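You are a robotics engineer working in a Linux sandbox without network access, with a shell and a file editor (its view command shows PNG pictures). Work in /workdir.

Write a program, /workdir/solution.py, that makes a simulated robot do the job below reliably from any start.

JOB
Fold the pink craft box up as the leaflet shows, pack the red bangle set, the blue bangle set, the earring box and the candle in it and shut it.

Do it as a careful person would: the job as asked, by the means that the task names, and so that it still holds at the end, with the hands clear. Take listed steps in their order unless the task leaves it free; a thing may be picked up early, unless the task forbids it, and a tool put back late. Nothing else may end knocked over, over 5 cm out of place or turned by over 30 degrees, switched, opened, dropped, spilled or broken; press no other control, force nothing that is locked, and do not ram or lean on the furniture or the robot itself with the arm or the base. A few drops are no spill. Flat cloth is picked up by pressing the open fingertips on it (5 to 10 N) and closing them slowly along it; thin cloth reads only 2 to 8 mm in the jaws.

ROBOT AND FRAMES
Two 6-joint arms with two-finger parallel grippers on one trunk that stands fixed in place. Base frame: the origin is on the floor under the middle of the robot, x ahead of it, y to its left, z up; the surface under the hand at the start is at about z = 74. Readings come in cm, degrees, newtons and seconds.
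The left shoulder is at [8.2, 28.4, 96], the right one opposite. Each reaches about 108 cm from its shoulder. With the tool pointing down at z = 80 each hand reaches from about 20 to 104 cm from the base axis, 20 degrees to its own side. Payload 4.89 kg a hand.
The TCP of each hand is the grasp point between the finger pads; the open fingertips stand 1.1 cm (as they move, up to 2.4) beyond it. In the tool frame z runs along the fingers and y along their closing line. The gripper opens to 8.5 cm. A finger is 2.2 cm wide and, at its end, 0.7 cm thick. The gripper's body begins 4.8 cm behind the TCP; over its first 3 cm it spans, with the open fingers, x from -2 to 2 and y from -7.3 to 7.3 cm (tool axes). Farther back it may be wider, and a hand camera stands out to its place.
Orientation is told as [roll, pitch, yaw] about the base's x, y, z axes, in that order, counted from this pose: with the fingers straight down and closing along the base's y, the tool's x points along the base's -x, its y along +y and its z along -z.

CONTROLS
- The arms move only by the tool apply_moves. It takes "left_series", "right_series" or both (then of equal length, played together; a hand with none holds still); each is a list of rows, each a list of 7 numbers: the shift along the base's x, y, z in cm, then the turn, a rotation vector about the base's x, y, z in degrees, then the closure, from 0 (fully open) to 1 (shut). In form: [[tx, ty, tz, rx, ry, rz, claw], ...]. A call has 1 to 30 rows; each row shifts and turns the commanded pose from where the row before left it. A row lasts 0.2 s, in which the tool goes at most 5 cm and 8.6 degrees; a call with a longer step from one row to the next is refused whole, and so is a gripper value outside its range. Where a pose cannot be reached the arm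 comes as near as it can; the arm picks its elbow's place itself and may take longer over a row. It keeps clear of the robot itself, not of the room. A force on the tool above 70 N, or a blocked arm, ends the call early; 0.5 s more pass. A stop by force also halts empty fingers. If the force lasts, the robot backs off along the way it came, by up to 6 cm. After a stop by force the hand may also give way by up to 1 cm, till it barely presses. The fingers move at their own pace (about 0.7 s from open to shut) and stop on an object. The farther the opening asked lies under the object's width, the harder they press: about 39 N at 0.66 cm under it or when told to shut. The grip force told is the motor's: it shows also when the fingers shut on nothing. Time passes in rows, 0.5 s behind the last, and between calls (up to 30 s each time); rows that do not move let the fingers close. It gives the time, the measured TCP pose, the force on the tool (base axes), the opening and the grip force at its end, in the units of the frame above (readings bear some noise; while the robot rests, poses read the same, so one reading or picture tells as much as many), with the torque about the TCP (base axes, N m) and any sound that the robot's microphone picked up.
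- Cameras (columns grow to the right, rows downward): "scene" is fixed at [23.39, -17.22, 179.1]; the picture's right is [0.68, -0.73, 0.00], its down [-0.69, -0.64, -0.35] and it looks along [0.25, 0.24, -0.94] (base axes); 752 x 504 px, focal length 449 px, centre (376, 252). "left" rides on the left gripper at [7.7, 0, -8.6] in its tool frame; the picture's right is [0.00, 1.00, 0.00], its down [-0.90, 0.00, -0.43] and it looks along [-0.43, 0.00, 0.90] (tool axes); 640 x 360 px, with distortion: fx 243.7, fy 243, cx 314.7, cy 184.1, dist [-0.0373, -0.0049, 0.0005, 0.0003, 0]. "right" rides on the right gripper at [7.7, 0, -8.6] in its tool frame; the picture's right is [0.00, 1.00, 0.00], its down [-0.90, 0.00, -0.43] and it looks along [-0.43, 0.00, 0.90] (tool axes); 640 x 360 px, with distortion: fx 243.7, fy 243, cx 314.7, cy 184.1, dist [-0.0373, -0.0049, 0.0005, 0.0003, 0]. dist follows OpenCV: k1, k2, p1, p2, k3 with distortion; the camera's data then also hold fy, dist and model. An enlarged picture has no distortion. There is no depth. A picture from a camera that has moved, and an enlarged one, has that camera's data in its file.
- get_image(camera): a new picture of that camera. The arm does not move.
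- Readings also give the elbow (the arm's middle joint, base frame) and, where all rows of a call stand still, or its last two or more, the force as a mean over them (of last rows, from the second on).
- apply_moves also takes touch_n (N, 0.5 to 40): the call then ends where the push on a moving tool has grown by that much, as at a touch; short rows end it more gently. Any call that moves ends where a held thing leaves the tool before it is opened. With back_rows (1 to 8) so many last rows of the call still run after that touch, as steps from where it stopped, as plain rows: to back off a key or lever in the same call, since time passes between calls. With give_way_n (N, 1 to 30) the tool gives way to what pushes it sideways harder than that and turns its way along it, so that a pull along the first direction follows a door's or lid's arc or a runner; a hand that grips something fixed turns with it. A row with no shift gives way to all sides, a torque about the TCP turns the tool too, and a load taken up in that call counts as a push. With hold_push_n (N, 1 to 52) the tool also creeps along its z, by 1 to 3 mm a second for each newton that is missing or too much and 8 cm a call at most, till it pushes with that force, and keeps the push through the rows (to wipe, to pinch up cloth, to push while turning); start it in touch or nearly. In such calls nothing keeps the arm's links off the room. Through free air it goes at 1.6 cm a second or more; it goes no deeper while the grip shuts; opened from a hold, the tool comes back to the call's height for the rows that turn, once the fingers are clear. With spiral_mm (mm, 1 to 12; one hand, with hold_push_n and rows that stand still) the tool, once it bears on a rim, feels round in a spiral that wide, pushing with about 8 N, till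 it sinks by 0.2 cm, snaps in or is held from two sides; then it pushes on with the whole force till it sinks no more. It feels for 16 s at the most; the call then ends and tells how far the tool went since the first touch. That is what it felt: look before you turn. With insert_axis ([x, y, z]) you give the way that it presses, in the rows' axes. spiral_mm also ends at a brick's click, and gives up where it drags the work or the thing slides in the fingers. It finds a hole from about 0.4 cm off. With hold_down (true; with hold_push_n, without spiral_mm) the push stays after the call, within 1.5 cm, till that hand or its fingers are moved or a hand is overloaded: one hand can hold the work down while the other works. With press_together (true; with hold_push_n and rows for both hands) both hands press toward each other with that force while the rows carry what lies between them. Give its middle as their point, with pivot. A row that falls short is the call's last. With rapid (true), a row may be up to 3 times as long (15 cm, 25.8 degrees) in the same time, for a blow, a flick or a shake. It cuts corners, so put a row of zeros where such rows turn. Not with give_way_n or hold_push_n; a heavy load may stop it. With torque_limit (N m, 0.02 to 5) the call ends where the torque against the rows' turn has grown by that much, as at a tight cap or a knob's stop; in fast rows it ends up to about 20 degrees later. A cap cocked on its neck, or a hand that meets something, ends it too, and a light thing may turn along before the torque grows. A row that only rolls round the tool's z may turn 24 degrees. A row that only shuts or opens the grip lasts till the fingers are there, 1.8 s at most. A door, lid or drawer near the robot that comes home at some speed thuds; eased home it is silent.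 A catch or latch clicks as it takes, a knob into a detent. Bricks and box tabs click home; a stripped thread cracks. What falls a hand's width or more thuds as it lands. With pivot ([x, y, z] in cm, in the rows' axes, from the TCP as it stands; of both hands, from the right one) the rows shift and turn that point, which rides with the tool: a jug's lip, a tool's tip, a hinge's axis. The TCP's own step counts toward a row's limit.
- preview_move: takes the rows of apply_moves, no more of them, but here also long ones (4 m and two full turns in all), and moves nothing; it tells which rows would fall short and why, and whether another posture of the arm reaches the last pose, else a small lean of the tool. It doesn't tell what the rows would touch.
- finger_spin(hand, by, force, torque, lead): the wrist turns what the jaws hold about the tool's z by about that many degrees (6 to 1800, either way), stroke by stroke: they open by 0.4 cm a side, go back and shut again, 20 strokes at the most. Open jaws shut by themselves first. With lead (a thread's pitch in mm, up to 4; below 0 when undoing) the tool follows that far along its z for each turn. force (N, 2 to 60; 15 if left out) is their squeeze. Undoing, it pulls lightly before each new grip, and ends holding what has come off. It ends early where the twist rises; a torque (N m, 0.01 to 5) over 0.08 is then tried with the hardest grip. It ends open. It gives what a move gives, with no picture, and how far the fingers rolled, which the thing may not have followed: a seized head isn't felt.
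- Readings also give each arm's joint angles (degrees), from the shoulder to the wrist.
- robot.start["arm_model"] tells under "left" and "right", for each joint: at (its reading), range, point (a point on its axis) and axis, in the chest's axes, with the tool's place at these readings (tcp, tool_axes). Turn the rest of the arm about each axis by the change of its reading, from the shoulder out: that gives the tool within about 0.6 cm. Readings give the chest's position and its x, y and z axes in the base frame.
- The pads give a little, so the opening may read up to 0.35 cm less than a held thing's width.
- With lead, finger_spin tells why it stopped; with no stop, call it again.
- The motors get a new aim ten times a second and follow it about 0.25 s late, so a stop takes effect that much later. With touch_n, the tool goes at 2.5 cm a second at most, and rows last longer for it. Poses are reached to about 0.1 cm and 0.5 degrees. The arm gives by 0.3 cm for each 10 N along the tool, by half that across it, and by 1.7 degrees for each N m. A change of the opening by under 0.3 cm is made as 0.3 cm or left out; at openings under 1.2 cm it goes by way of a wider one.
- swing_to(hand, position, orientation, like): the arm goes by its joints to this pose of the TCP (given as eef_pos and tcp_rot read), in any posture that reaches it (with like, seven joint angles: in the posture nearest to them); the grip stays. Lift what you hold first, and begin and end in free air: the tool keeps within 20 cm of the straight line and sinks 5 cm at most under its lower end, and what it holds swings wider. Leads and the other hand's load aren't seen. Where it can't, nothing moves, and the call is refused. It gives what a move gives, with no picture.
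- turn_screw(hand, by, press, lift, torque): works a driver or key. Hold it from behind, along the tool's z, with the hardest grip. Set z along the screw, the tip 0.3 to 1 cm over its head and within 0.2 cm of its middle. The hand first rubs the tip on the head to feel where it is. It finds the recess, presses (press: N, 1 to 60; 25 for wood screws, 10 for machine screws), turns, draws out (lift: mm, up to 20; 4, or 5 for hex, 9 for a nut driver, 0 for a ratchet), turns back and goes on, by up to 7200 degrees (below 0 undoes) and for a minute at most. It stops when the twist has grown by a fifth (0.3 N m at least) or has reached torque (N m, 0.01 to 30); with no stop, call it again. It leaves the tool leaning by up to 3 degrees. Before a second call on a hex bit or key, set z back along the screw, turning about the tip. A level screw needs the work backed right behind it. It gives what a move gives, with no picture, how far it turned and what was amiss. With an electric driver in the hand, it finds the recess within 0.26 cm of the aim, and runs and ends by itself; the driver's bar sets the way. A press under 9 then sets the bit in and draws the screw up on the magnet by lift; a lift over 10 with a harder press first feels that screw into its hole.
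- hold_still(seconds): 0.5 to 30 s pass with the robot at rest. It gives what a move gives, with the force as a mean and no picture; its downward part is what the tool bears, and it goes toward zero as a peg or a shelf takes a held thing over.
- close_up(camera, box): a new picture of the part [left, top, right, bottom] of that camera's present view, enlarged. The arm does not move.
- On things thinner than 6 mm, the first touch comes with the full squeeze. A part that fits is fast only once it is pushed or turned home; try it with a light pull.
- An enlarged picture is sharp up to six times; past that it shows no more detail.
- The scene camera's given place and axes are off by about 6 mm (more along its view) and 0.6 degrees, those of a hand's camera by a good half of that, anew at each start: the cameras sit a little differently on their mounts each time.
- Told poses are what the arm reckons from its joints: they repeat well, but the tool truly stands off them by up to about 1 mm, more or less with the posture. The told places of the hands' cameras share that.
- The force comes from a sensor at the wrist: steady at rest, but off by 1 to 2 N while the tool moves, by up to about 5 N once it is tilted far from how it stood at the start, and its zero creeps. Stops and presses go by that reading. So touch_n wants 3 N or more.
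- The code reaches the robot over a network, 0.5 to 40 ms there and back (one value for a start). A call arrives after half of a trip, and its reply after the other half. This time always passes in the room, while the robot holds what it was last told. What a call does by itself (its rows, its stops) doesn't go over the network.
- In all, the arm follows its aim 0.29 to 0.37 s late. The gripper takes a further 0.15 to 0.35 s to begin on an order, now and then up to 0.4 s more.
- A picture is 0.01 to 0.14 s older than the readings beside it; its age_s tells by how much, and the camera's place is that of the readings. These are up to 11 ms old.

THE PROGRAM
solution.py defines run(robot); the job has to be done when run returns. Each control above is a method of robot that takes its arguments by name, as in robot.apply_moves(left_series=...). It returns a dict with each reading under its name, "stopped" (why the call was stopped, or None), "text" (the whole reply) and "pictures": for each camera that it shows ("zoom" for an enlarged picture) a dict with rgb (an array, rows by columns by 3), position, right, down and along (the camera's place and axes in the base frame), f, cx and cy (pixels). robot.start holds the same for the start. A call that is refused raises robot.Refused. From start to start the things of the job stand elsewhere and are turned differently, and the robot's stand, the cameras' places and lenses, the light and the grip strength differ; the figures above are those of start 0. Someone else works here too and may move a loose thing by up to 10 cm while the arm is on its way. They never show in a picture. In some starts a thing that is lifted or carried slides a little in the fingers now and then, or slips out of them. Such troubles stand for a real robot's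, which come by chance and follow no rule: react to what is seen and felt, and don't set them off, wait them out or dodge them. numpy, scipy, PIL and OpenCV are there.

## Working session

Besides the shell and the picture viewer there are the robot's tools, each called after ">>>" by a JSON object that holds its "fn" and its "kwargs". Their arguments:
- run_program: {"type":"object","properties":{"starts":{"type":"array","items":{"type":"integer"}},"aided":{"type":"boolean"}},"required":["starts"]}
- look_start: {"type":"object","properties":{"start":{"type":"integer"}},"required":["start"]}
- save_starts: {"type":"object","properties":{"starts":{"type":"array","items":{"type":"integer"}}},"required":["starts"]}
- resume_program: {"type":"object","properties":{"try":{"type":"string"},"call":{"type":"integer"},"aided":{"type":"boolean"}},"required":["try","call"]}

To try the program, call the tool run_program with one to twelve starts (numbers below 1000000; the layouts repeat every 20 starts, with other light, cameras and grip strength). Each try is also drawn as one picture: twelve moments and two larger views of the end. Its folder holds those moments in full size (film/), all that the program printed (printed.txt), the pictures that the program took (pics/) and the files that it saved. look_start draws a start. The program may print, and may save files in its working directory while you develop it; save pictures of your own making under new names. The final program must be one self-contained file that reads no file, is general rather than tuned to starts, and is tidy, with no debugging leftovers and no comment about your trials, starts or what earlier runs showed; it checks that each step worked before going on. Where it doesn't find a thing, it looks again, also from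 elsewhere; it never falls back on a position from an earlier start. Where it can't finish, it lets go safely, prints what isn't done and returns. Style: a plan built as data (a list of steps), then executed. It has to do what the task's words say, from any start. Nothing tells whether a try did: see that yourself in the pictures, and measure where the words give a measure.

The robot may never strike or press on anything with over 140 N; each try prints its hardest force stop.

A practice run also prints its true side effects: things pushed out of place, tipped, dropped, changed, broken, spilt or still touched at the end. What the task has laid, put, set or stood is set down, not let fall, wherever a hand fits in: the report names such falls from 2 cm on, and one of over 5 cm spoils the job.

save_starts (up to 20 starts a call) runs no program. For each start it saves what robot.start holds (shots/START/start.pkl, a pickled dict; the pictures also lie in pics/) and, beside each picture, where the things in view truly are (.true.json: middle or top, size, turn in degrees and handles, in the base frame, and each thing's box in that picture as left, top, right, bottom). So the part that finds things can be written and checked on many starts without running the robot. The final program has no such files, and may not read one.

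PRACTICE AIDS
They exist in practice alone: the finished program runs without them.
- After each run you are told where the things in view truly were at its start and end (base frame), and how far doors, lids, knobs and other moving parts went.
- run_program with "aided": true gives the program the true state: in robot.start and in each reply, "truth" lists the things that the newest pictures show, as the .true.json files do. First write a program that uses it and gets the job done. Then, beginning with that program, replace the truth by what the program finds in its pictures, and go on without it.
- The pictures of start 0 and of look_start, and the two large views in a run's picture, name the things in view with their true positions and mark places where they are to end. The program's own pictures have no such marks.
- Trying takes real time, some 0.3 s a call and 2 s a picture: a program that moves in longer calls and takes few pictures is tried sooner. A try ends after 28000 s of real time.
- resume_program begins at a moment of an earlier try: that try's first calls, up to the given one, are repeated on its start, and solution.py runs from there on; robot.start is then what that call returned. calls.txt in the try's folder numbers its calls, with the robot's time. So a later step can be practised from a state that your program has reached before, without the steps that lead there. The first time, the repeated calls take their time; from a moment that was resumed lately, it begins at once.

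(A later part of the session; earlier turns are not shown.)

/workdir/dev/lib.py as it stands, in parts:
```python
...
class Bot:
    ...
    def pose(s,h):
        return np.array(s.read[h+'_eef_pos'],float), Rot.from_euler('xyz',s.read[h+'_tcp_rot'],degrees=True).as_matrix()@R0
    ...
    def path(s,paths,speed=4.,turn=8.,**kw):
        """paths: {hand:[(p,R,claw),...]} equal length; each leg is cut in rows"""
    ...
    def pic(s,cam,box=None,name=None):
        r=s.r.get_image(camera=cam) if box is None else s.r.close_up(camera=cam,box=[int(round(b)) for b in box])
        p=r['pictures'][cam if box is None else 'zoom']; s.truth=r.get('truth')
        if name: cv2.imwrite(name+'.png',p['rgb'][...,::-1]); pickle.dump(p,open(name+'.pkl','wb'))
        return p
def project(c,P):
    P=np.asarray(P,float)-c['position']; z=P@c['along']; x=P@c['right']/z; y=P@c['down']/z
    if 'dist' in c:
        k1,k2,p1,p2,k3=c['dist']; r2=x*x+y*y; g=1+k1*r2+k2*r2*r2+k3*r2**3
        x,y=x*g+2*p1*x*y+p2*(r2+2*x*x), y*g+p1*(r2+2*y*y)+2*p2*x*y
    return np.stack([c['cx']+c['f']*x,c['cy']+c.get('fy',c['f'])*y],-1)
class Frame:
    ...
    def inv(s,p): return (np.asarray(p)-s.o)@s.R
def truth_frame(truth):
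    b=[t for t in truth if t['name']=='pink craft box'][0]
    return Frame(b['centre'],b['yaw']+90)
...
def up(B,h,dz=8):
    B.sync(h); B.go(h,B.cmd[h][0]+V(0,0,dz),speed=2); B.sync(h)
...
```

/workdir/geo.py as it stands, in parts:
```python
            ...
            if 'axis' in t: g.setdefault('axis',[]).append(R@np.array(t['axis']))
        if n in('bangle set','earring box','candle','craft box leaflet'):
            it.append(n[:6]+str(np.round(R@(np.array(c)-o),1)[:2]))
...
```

View /tmp/m.png

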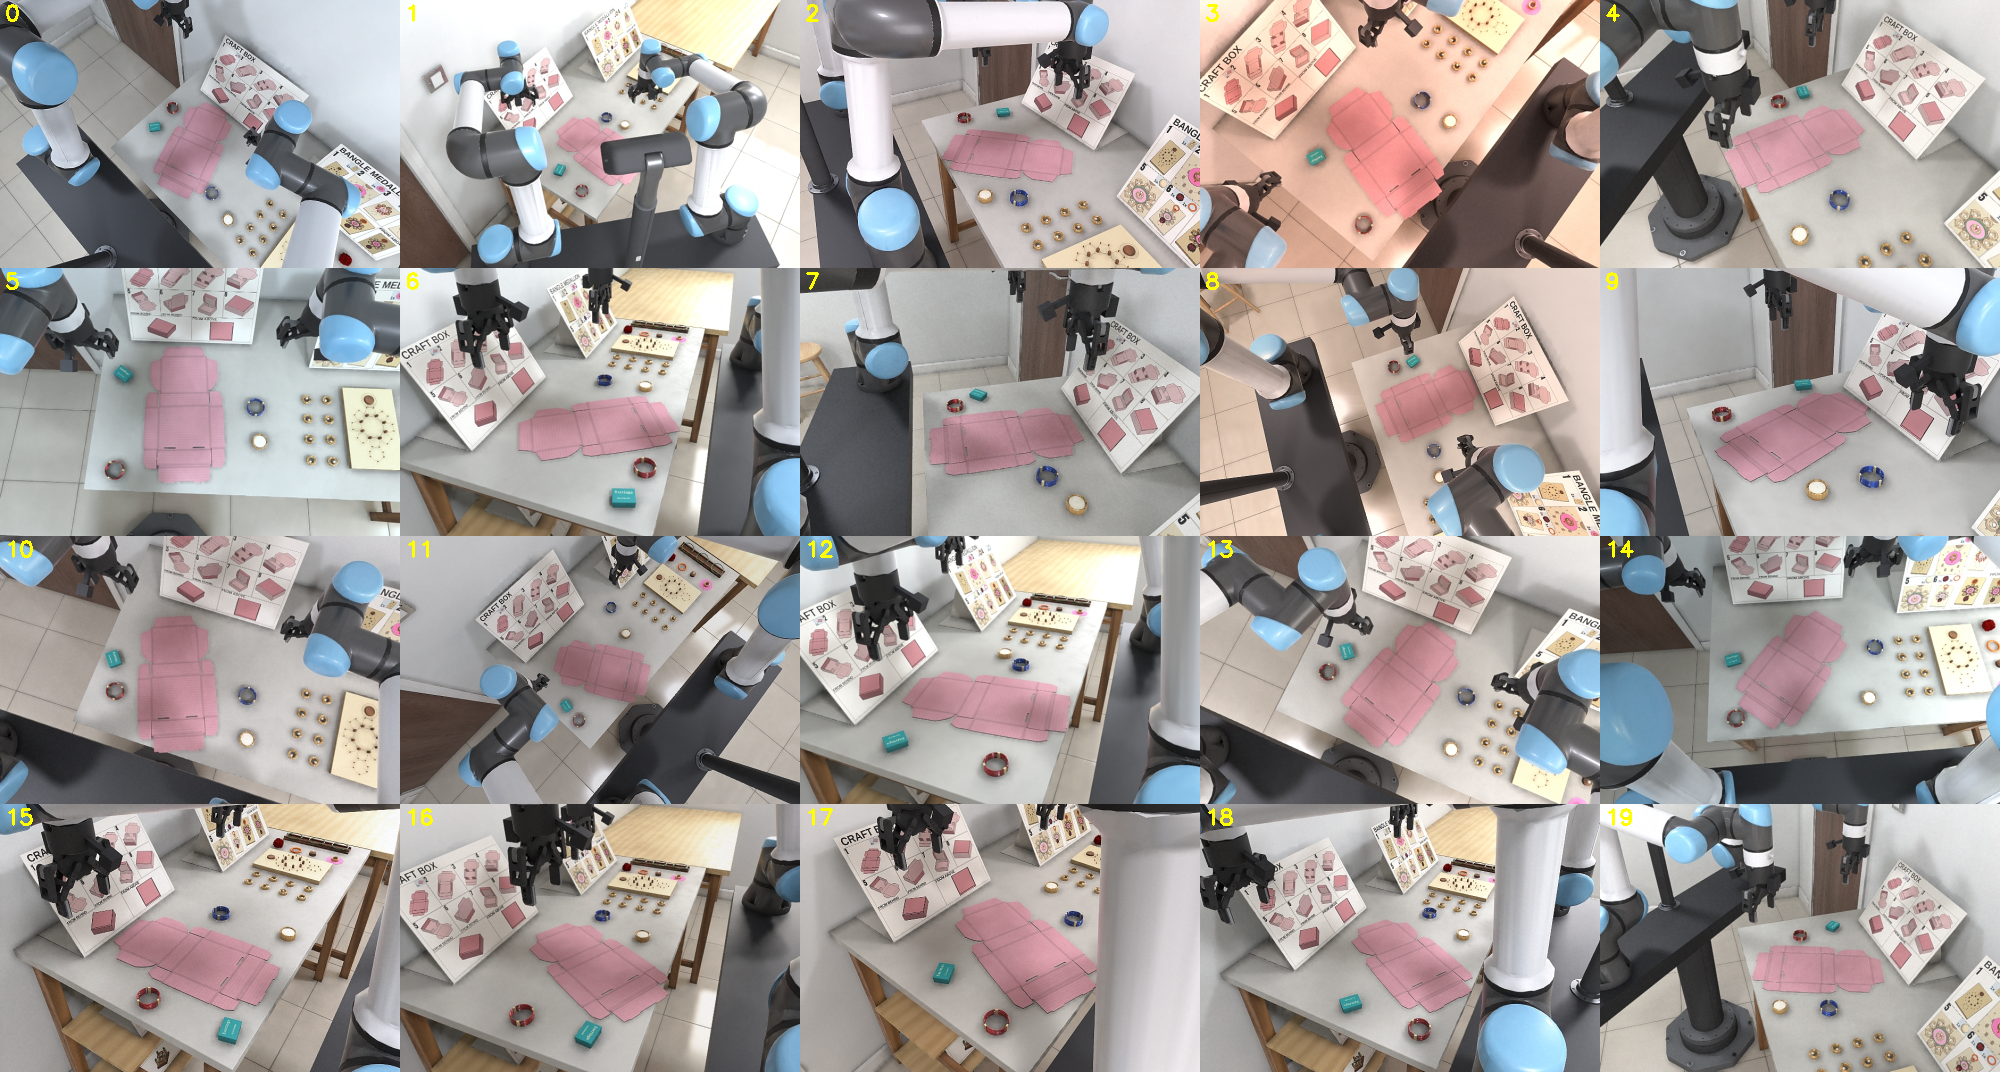

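```bash
cd /workdir; cat > dev/top.py <<'EOF'
import pickle,numpy as np,json,cv2,sys,glob
sys.path.insert(0,'dev')
from lib import *
ims=[]
for i in range(20):
    s=pickle.load(open(f'shots/{i}/start.pkl','rb')); c=s['pictures']['scene']
    T=[]
    for f in glob.glob(f'shots/{i}/pics/*.true.json'):
        d=json.load(open(f)); T+=d if isinstance(d,list) else d['things']
    sc=4
    xs=np.arange(100,0,-1/sc); ys=np.arange(50,-50,-1/sc); G=np.stack([*np.meshgrid(xs,ys,indexing='ij'),np.full((len(xs),len(ys)),74.)],-1)
    uv=project({k:(np.array(v) if k in('position','right','down','along') else v) for k,v in c.items()},G).astype(np.float32)
    im=cv2.remap(c['rgb'][...,::-1].copy(),uv[...,0],uv[...,1],cv2.INTER_LINEAR)
    for x in range(0,100,10): cv2.line(im,(0,(100-x)*sc),(6,(100-x)*sc),(0,255,255),1)
    cv2.putText(im,str(i),(8,20),0,.7,(0,255,255),2); ims.append(im)
    names={}
    for t in T: names.setdefault(t['name'],[]).append(t)
    b=names['pink craft box'][0]; F=Frame(b['centre'],b['yaw']+90)
    out=[]
    for n in names:
        if 'craft box ' in n and 'leaflet' not in n or 'pearl' in n: continue
        seen=set()
        for t in names[n]:
            k=tuple(np.round(t.get('centre',t.get('top')),0))
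            if k not in seen and ('leaf' in n or 'instr' in n or n in('bangle set','earring box','candle')): seen.add(k); out.append((n[:8],(F.inv(t['centre'])[:2]).round(1).tolist() if 'leaf' not in n else (t['centre'],t['yaw'],t.get('size'))))
    print(i,b['centre'],round(b['yaw']+90),out)
print(names.keys())
cv2.imwrite('/tmp/m.png',np.vstack([np.hstack(ims[r*5:r*5+5]) for r in range(4)]))
EOF
python dev/top.py
```

```text
0 [41.4, 5.4, 74.1] 18 [('bangle s', [18.7, 18.3]), ('bangle s', [-10.1, -15.6]), ('earring ', [6.0, 21.1]), ('candle', [-17.0, -26.1])]
1 [52.0, -4.5, 74.1] 38 [('bangle s', [-4.3, 22.5]), ('bangle s', [15.4, -16.6]), ('earring ', [10.4, 21.4]), ('candle', [5.4, -18.8]), ('craft bo', ([84.8, 28.2, 87.3], -45.0, [42.0, 19.3, 26.5]))]
2 [47.1, -2.3, 74.1] -38 [('bangle s', [-16.3, 18.6]), ('bangle s', [13.4, -21.5]), ('earring ', [-1.4, 25.7]), ('candle', [3.0, -22.8])]
3 [38.8, 6.6, 74.1] -15 [('bangle s', [-9.9, 19.1]), ('bangle s', [11.4, -21.0]), ('earring ', [17.3, 18.8]), ('candle', [0.1, -23.8])]
4 [50.6, -0.8, 74.1] 45 [('bangle s', [8.8, 20.5]), ('bangle s', [6.0, -24.7]), ('earring ', [19.1, 20.8]), ('candle', [-8.8, -28.6]), ('craft bo', ([84.2, 28.7, 87.3], -45.0, [42.0, 19.3, 26.5]))]
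5 [49.8, -9.0, 74.1] 3 [('bangle s', [-13.1, 20.8]), ('bangle s', [6.1, -23.1]), ('earring ', [18.3, 20.2]), ('candle', [-5.1, -23.5])]
6 [42.7, 1.1, 74.1] 32 [('bangle s', [-1.9, 20.0]), ('bangle s', [-1.7, -24.1]), ('earring ', [5.8, 28.0]), ('candle', [-14.4, -16.7])]
7 [38.2, 10.7, 74.1] -2 [('bangle s', [-8.2, 17.5]), ('bangle s', [13.2, -18.0]), ('earring ', [0.4, 22.3]), ('candle', [17.4, -27.5]), ('craft bo', ([79.9, 10.0, 87.3], -90.0, [42.0, 19.3, 26.5]))]
8 [50.9, 10.3, 74.1] 4 [('bangle s', [-1.8, 20.9]), ('bangle s', [-1.3, -20.5]), ('earring ', [7.2, 19.7]), ('candle', [-3.8, -30.8])]
9 [45.6, -1.5, 74.1] 17 [('bangle s', [-6.8, 19.9]), ('bangle s', [4.5, -25.7]), ('earring ', [22.5, 16.9]), ('candle', [-7.7, -20.2])]
10 [37.0, -4.0, 74.1] 21 [('bangle s', [3.0, 19.7]), ('bangle s', [-1.1, -22.6]), ('earring ', [14.0, 20.3]), ('candle', [-14.6, -21.1])]
11 [45.1, -3.6, 74.1] 28 [('bangle s', [10.1, 26.0]), ('bangle s', [9.0, -32.7]), ('earring ', [17.5, 20.9]), ('candle', [-1.5, -20.4])]
12 [42.3, -1.2, 74.1] 7 [('bangle s', [-2.8, 22.3]), ('bangle s', [0.1, -20.1]), ('earring ', [22.1, 21.4]), ('candle', [6.8, -26.0]), ('craft bo', ([84.9, 0.0, 87.3], -90.0, [42.0, 19.3, 26.5]))]
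13 [45.0, -3.9, 74.1] -16 [('bangle s', [-8.1, 21.7]), ('bangle s', [15.0, -20.0]), ('earring ', [1.6, 21.4]), ('candle', [-1.8, -26.3])]
14 [44.6, 8.8, 74.1] -39 [('bangle s', [-20.8, 4.7]), ('bangle s', [27.7, -20.1]), ('earring ', [-5.2, 18.5]), ('candle', [10.0, -27.7])]
15 [49.8, 5.3, 74.1] 2 [('bangle s', [6.3, 19.0]), ('bangle s', [8.1, -21.1]), ('earring ', [-14.7, 17.7]), ('candle', [-13.6, -21.5])]
16 [45.7, 5.5, 74.1] -30 [('bangle s', [-0.9, 25.4]), ('bangle s', [24.3, -18.2]), ('earring ', [-15.1, 16.5]), ('candle', [6.1, -20.0])]
17 [37.4, -8.1, 74.1] -20 [('bangle s', [-13.0, 18.7]), ('bangle s', [6.0, -20.0]), ('earring ', [6.0, 22.5]), ('candle', [23.2, -25.0])]
18 [37.6, 5.6, 74.1] -31 [('bangle s', [-20.0, 13.2]), ('bangle s', [22.9, -22.0]), ('earring ', [-3.4, 24.1]), ('candle', [5.0, -23.3])]
19 [56.6, -2.5, 74.1] 25 [('bangle s', [-1.9, 18.7]), ('bangle s', [9.6, -19.7]), ('earring ', [11.3, 25.9]), ('candle', [-5.8, -20.2]), ('craft bo', ([84.8, 28.2, 87.3], -45.0, [42.0, 19.3, 26.5]))]
dict_keys(['pink craft box', 'bangle set', 'pink craft box inside', 'earring box', 'candle', 'pink craft box left lid wing', 'craft box leaflet', 'pink craft box left back ear', 'pink craft box right front ear', 'pink craft box left side', 'pink craft box lid', 'pink craft box right side', 'pink craft box back wall', 'pink craft box front wall', 'pink craft box wall top'])
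```

View /tmp/m.png

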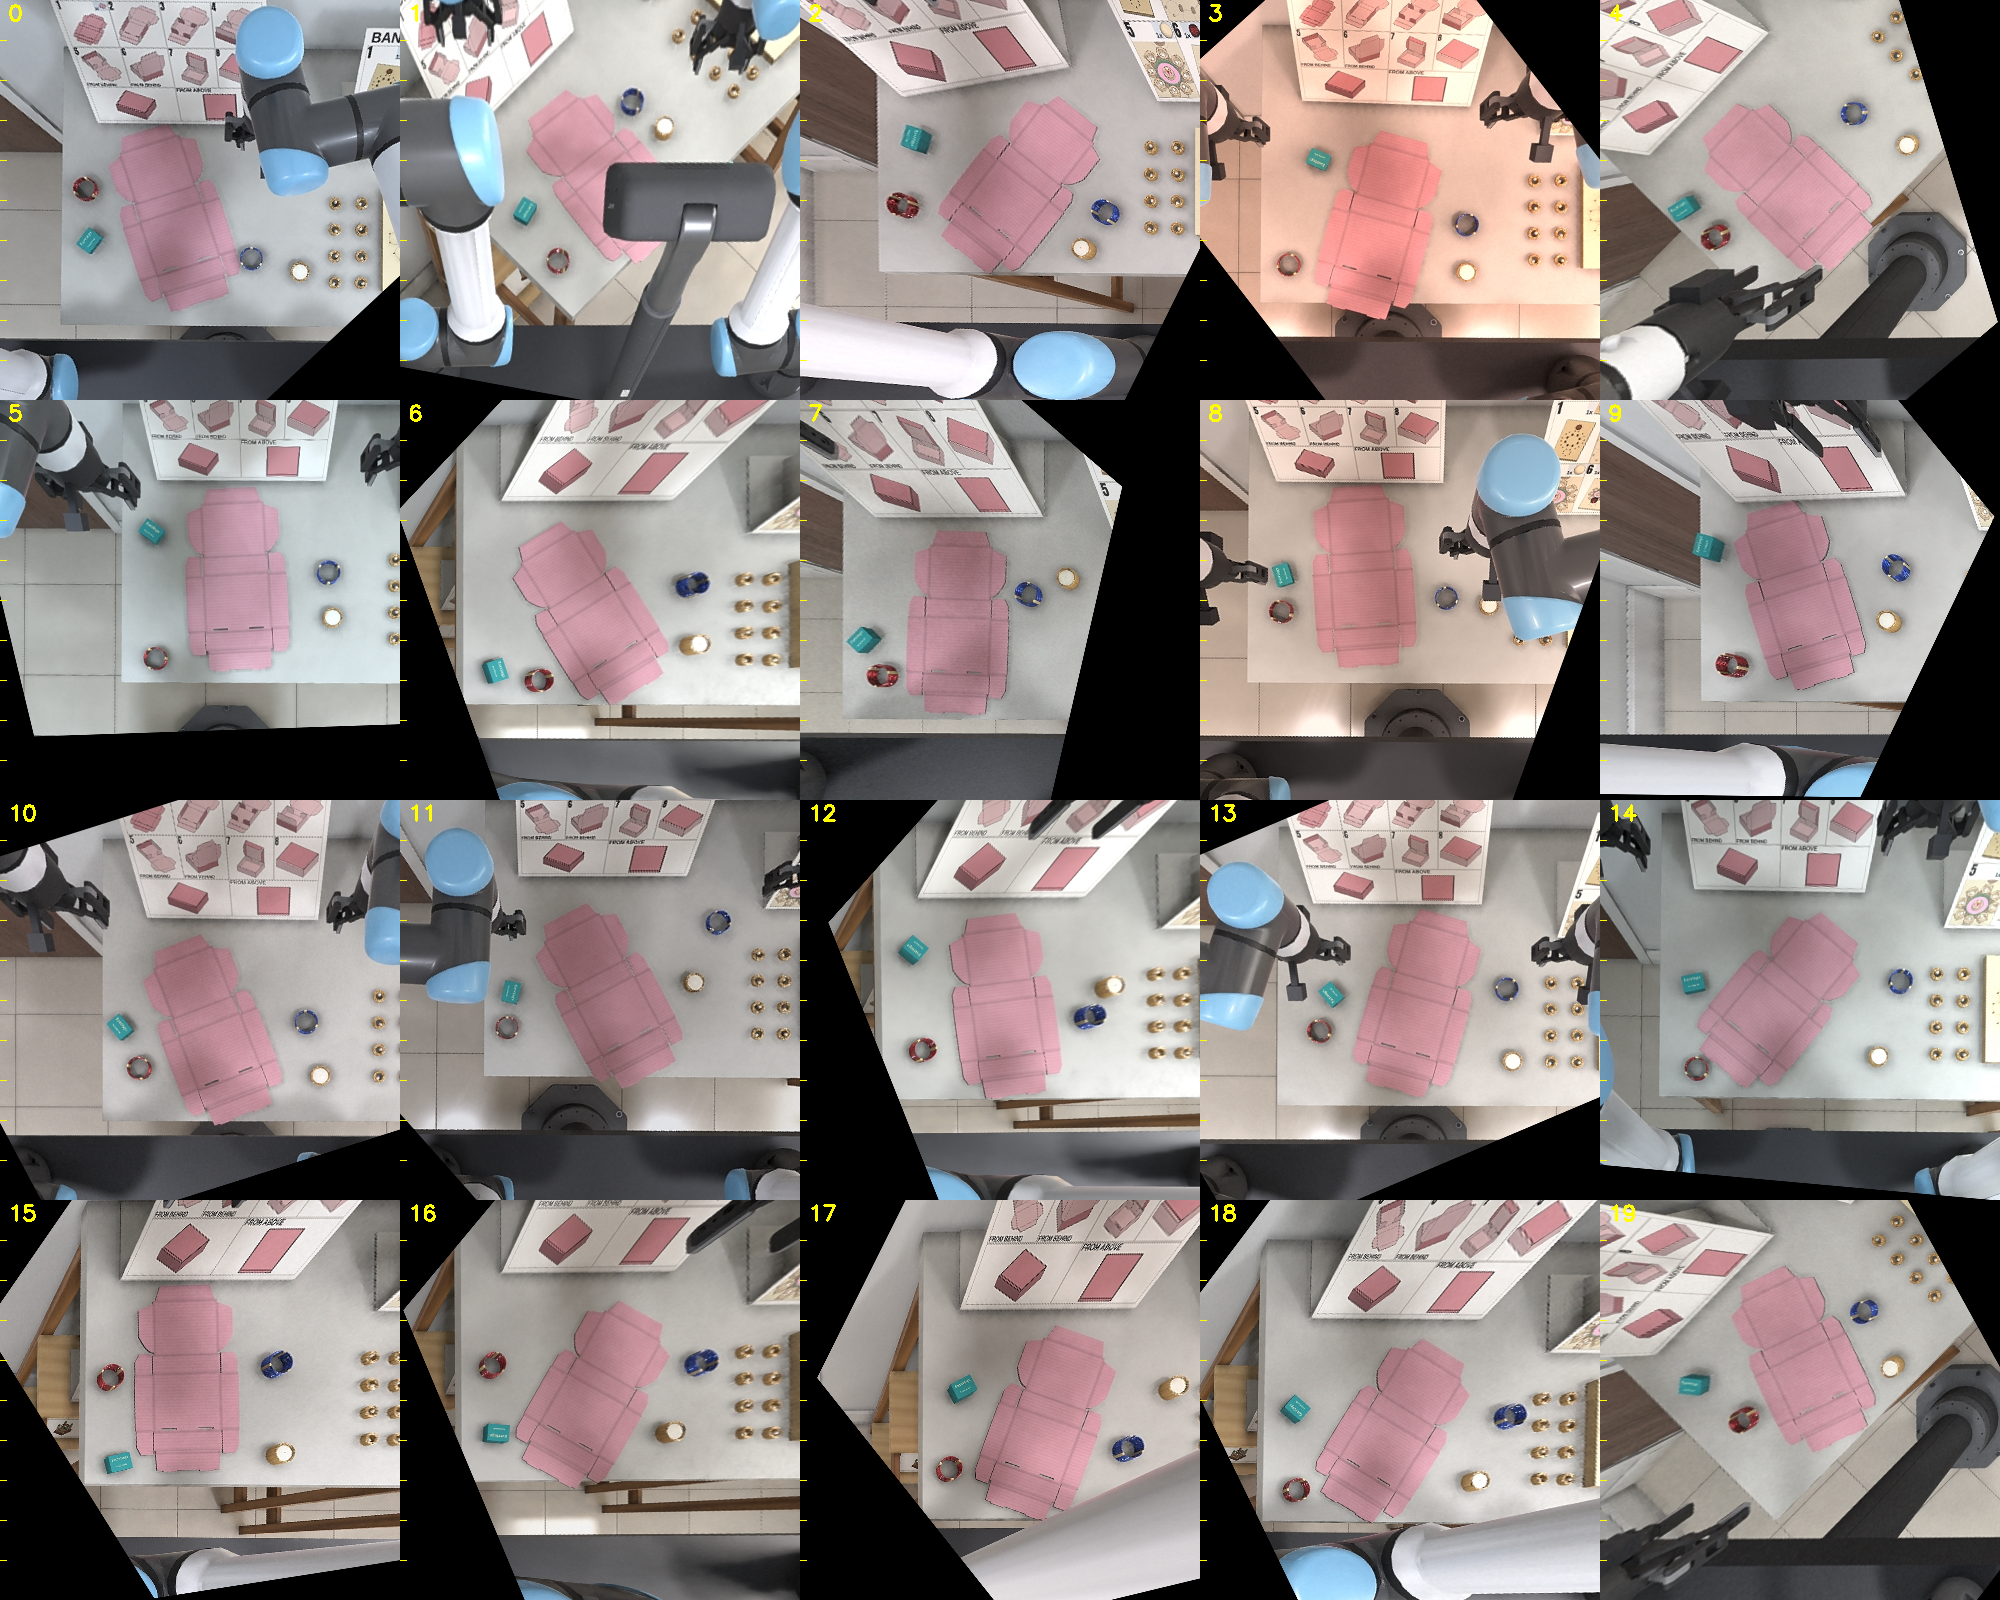

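```bash
mkdir -p /workdir/src; cd /workdir; cat > src/a_base.py <<'EOF'
"""Fold the pink mailer box, pack the four gifts in it and shut it.

Lengths are in cm, angles in degrees. The box frame has its origin on the table under the
middle of the box's floor, u towards the lid, v to the left and z up.
"""
from collections import namedtuple
from itertools import product

import cv2
import numpy as np
from scipy.spatial.transform import Rotation

U, V, Z = np.eye(3)
HANDS = ("left", "right")
SIDE = {"left": 1, "right": -1}
OTHER = {"left": "right", "right": "left"}
TABLE_GUESS = 74.0


class Trouble(Exception):
    """A step did not work out."""


def vec(*values):
    return np.array(values, float)


def norm(v):
    return np.linalg.norm(v, axis=-1)


def unit(v):
    return v / norm(v)[..., None]


def sin(angle):
    return np.sin(np.radians(angle))


def cos(angle):
    return np.cos(np.radians(angle))


def wrap(angle):
    return (angle + 180) % 360 - 180


def turn(rotvec):
    return Rotation.from_rotvec(rotvec, degrees=True).as_matrix()


def steps(first, last, step):
    """Evenly spaced values from first to last, at most step apart."""
    return np.linspace(first, last, int(np.ceil(abs(last - first) / step - 1e-9)) + 1)


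def arc(hinge, out, radius, angle, off=0.0):
    """Point on a panel that lay along `out` and is raised by `angle`; `off` its outer face."""
    along, normal = cos(angle) * out + sin(angle) * Z, sin(angle) * out - cos(angle) * Z
    return hinge + radius * along + off * normal


EOF
cat > src/c_arm.py <<'EOF'
# ----------------------------------------------------------------------------- the arms
# A hand's pose is [x, y, z, lean x, lean y, yaw, gap]: the TCP, the way and amount that the
# gripper's body leans, its yaw (0: camera towards -x, closing along y) and its opening.

OPEN = 8.52
PAD, PAD_WIDTH = 0.7, 2.2
SHOULDER = vec(6, 42, 96)
UPPER_ARM, FOREARM, ARM_OFFSET, WRIST_LINK, WRIST_TO_TCP = 42.5, 39.2, 13.4, 10.0, 24.2
ROLL_LIMIT = 168


def tip_length(gap):
    """How far the fingertips stand beyond the TCP."""
    return np.sqrt(5.75 ** 2 - (gap / 2 - 0.57) ** 2) - 3.36


def tilt(lean):
    lean = np.asarray(lean, float)
    return turn(np.stack([-lean[..., 1], lean[..., 0], 0 * lean[..., 0]], -1))


def tool_axes(pose):
    return tilt(pose[..., 3:5]) @ turn(pose[..., 5:6] * Z) * vec(-1, 1, -1)


def way(at, lean=(0, 0), gap=0.0, off=(0, 0), yaw=0.0):
    """The pose that brings the point `off` from the middle of the fingertips to `at`."""
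    tcp = np.asarray(at, float) + tilt(lean[:2]) @ vec(-off[0], -off[1], tip_length(gap))
    return vec(*tcp, lean[0], lean[1], yaw, gap)


def posture(hand, poses):
    """Joint places of an arm for the poses, and by how much it is within its range."""
    side, axes = SIDE[hand], tool_axes(poses)
    down = axes[:, :, 2]
    shoulder = SHOULDER * vec(1, side, 1)
    wrist = poses[:, :3] - WRIST_TO_TCP * down
    rel = wrist - shoulder
    swing = np.degrees(np.arctan2(rel[:, 1], rel[:, 0])
                       + side * np.arcsin(np.clip(ARM_OFFSET / norm(rel[:, :2]), 0, 1)))
    ahead = np.stack([cos(swing), sin(swing), 0 * swing], 1)
    inward = side * np.cross(ahead, Z)
    link = side * unit(np.cross(inward, down))
    knee = wrist - WRIST_LINK * link
    end = knee - ARM_OFFSET * inward - shoulder
    span = norm(end)
    rise = np.arctan2(end[:, 2], (end * ahead).sum(1)) + np.arccos(np.clip(
        (UPPER_ARM ** 2 + span ** 2 - FOREARM ** 2) / (2 * UPPER_ARM * span), -1, 1))
    elbow = shoulder + UPPER_ARM * (np.cos(rise)[:, None] * ahead + np.sin(rise)[:, None] * Z)
    across = axes[:, :, 0]
    roll = np.degrees(np.arctan2((np.cross(link, across) * down).sum(1), -(link * across).sum(1)))
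    roll = poses[:, 5] - swing + wrap(roll - poses[:, 5] + swing)
    spare = np.minimum(UPPER_ARM + FOREARM - 1 - span, (ROLL_LIMIT - abs(roll)) / 3)
    return dict(shoulder=shoulder + 0 * wrist, elbow=elbow, end=end + shoulder, knee=knee, wrist=wrist,
                inward=inward, link=link, axes=axes, swing=swing, roll=roll, spare=spare)


def hand_balls(poses):
    """Balls (x, y, z, radius) that cover the gripper; the first four are the finger pads."""
    half, tip = poses[:, 6] / 2, tip_length(poses[:, 6])
    balls = [(0, s * (half + out), tip - back, r)
             for out, back, r in ((0.35, 0.8, 1.0), (0.5, 2.7, 1.2)) for s in (1, -1)]
    for s in (1, -1):
        balls += [(0, s * (half + 1.5), tip - 5.0, 1.7), (0, s * (0.6 * half + 3.0), tip - 7.2, 1.9),
                  (0, s * (0.25 * half + 4.4), tip - 9.3, 2.0), (0, s * (0.5 * half + 0.5), tip - 7.0, 2.0)]
    balls += [(0, 0, -7.5, 3.4), (0, 0, -10.5, 4.2), (0, 0, -14, 4.2), (0, 0, -17.5, 4.2),
              (8.2, 0, -9.6, 2.9), (5.5, 0, -12, 2.2), (-4.2, 0, -11.5, 2.7)]
    local = np.stack([np.stack(np.broadcast_arrays(*ball, half)[:4], 1) for ball in balls], 1)
    local[..., :3] = poses[:, None, :3] + local[..., :3] @ tool_axes(poses).transpose(0, 2, 1)
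    return local


def arm_balls(hand, poses):
    """Balls that cover the gripper and the arm."""
    p = posture(hand, poses)
    inward, down = p["inward"], p["axes"][:, :, 2]
    tubes = [(p["wrist"] + 3 * down, p["wrist"] - 3 * down, 4.4, 3),
             (p["knee"] + 5 * p["link"], p["knee"] - 3 * p["link"], 4.4, 3),
             (p["end"] + 8 * inward, p["end"] - 2 * inward, 4.4, 4),
             (p["end"], p["elbow"], 4.9, 10),
             (p["elbow"] + 16 * inward, p["elbow"] + 2 * inward, 6.5, 4),
             (p["elbow"] + 13.8 * inward, p["shoulder"] + 13.8 * inward, 6.3, 9)]
    balls = [np.c_[a + (b - a) * t, np.full(len(poses), r)] for a, b, r, n in tubes for t in np.linspace(0, 1, n)]
    return np.concatenate([hand_balls(poses), np.stack(balls, 1)], 1)


def room(balls, others):
    """The least distance between two sets of balls."""
    a, b = balls.reshape(-1, 4), others.reshape(-1, 4)
    if not len(a) or not len(b):
        return np.inf
    square = (a[:, :3] ** 2).sum(1)[:, None] + (b[:, :3] ** 2).sum(1) - 2 * a[:, :3] @ b[:, :3].T
    return (np.sqrt(np.maximum(square, 0)) - a[:, 3:] - b[:, 3]).min()


EOF
cat > dev/t_arm.py <<'EOF'
import pickle,sys
exec(open('src/a_base.py').read()+open('src/c_arm.py').read())
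sys.path.insert(0,'dev')
from lib import project
np.set_printoptions(precision=2,suppress=True,linewidth=200)
ims=[]
for i in (1,2,4,5,13,19):
    s=pickle.load(open(f'shots/{i}/start.pkl','rb')); c={k:(np.array(v) if k in('position','right','down','along') else v) for k,v in s['pictures']['scene'].items()}
    im=cv2.resize(c['rgb'][...,::-1],None,fx=2,fy=2)
    for h in HANDS:
        P=vec(*s[h+'_eef_pos'],0,0,0,8.5)[None]; p=posture(h,P)
        print(h,p['elbow'],s[h+'_elbow'],p['swing'],p['roll'],s[h+'_joint angles'])
        for b in arm_balls(h,P)[0]:
            d=(b[:3]-c['position'])@c['along']
            if d>10: cv2.circle(im,tuple((2*project(c,b[:3])).astype(int).tolist()),int(2*b[3]*c['f']/d),(0,255,0),1)
    ims.append(cv2.resize(im,None,fx=.66,fy=.66,interpolation=cv2.INTER_AREA))
cv2.imwrite('/tmp/m.png',np.vstack([np.hstack(ims[r*2:r*2+2]) for r in range(3)]))
EOF
python dev/t_arm.py
```

```text
left [[ 12.21  42.16 138.04]] [12.22, 41.5, 138.01] [1.5] [-1.5] [-1.5, 8.4, 0.0, 94.1, 102.6, 90.0, -1.5]
right [[ 17.04 -40.71 137.02]] [16.9, -40.01, 137.0] [6.69] [-6.69] [6.6, 15.1, 0.0, 96.7, 111.9, 89.9, 6.7]
left [[  9.2   41.38 138.37]] [9.11, 40.7, 138.41] [-11.02] [11.02] [11.0, 4.4, 0.0, 105.4, 109.8, 90.0, 11.0]
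right [[ 12.29 -41.6  138.03]] [12.2, -40.87, 138.0] [3.61] [-3.61] [3.6, 8.5, 0.0, 89.8, 98.4, 90.0, 3.6]
left [[  8.35  41.81 138.43]] [8.31, 41.11, 138.42] [-4.61] [4.61] [4.6, 3.2, 0.0, 106.2, 109.4, 90.0, 4.6]
right [[  3.65 -42.25 138.43]] [3.6, -41.5, 138.41] [5.98] [-5.98] [6.0, -3.2, 0.0, 102.1, 98.9, 90.0, 6.0]
left [[ 17.22  38.67 136.86]] [17.0, 38.0, 136.9] [-16.55] [16.55] [16.6, 16.0, 0.0, 86.7, 102.7, 90.1, 16.5]
right [[ 14.55 -43.46 137.61]] [14.7, -42.82, 137.6] [-9.68] [9.68] [-9.7, 11.7, 0.0, 92.1, 103.9, 90.1, -9.7]
left [[ 13.97  39.49 137.67]] [13.69, 38.79, 137.71] [-17.47] [17.47] [17.5, 11.3, 0.0, 98.6, 110.0, 90.0, 17.4]
right [[  4.93 -41.89 138.49]] [4.99, -41.2, 138.52] [-5.83] [5.83] [-5.8, -1.5, 0.0, 107.6, 106.2, 90.0, -6.0]
left [[ 17.8   40.42 136.8 ]] [17.69, 39.69, 136.82] [-7.63] [7.63] [7.6, 16.3, 0.0, 89.4, 105.6, 90.0, 7.6]
right [[  7.97 -41.61 138.45]] [7.81, -40.9, 138.49] [11.25] [-11.25] [11.2, 2.7, 0.0, 99.9, 102.5, 90.0, 11.2]
```

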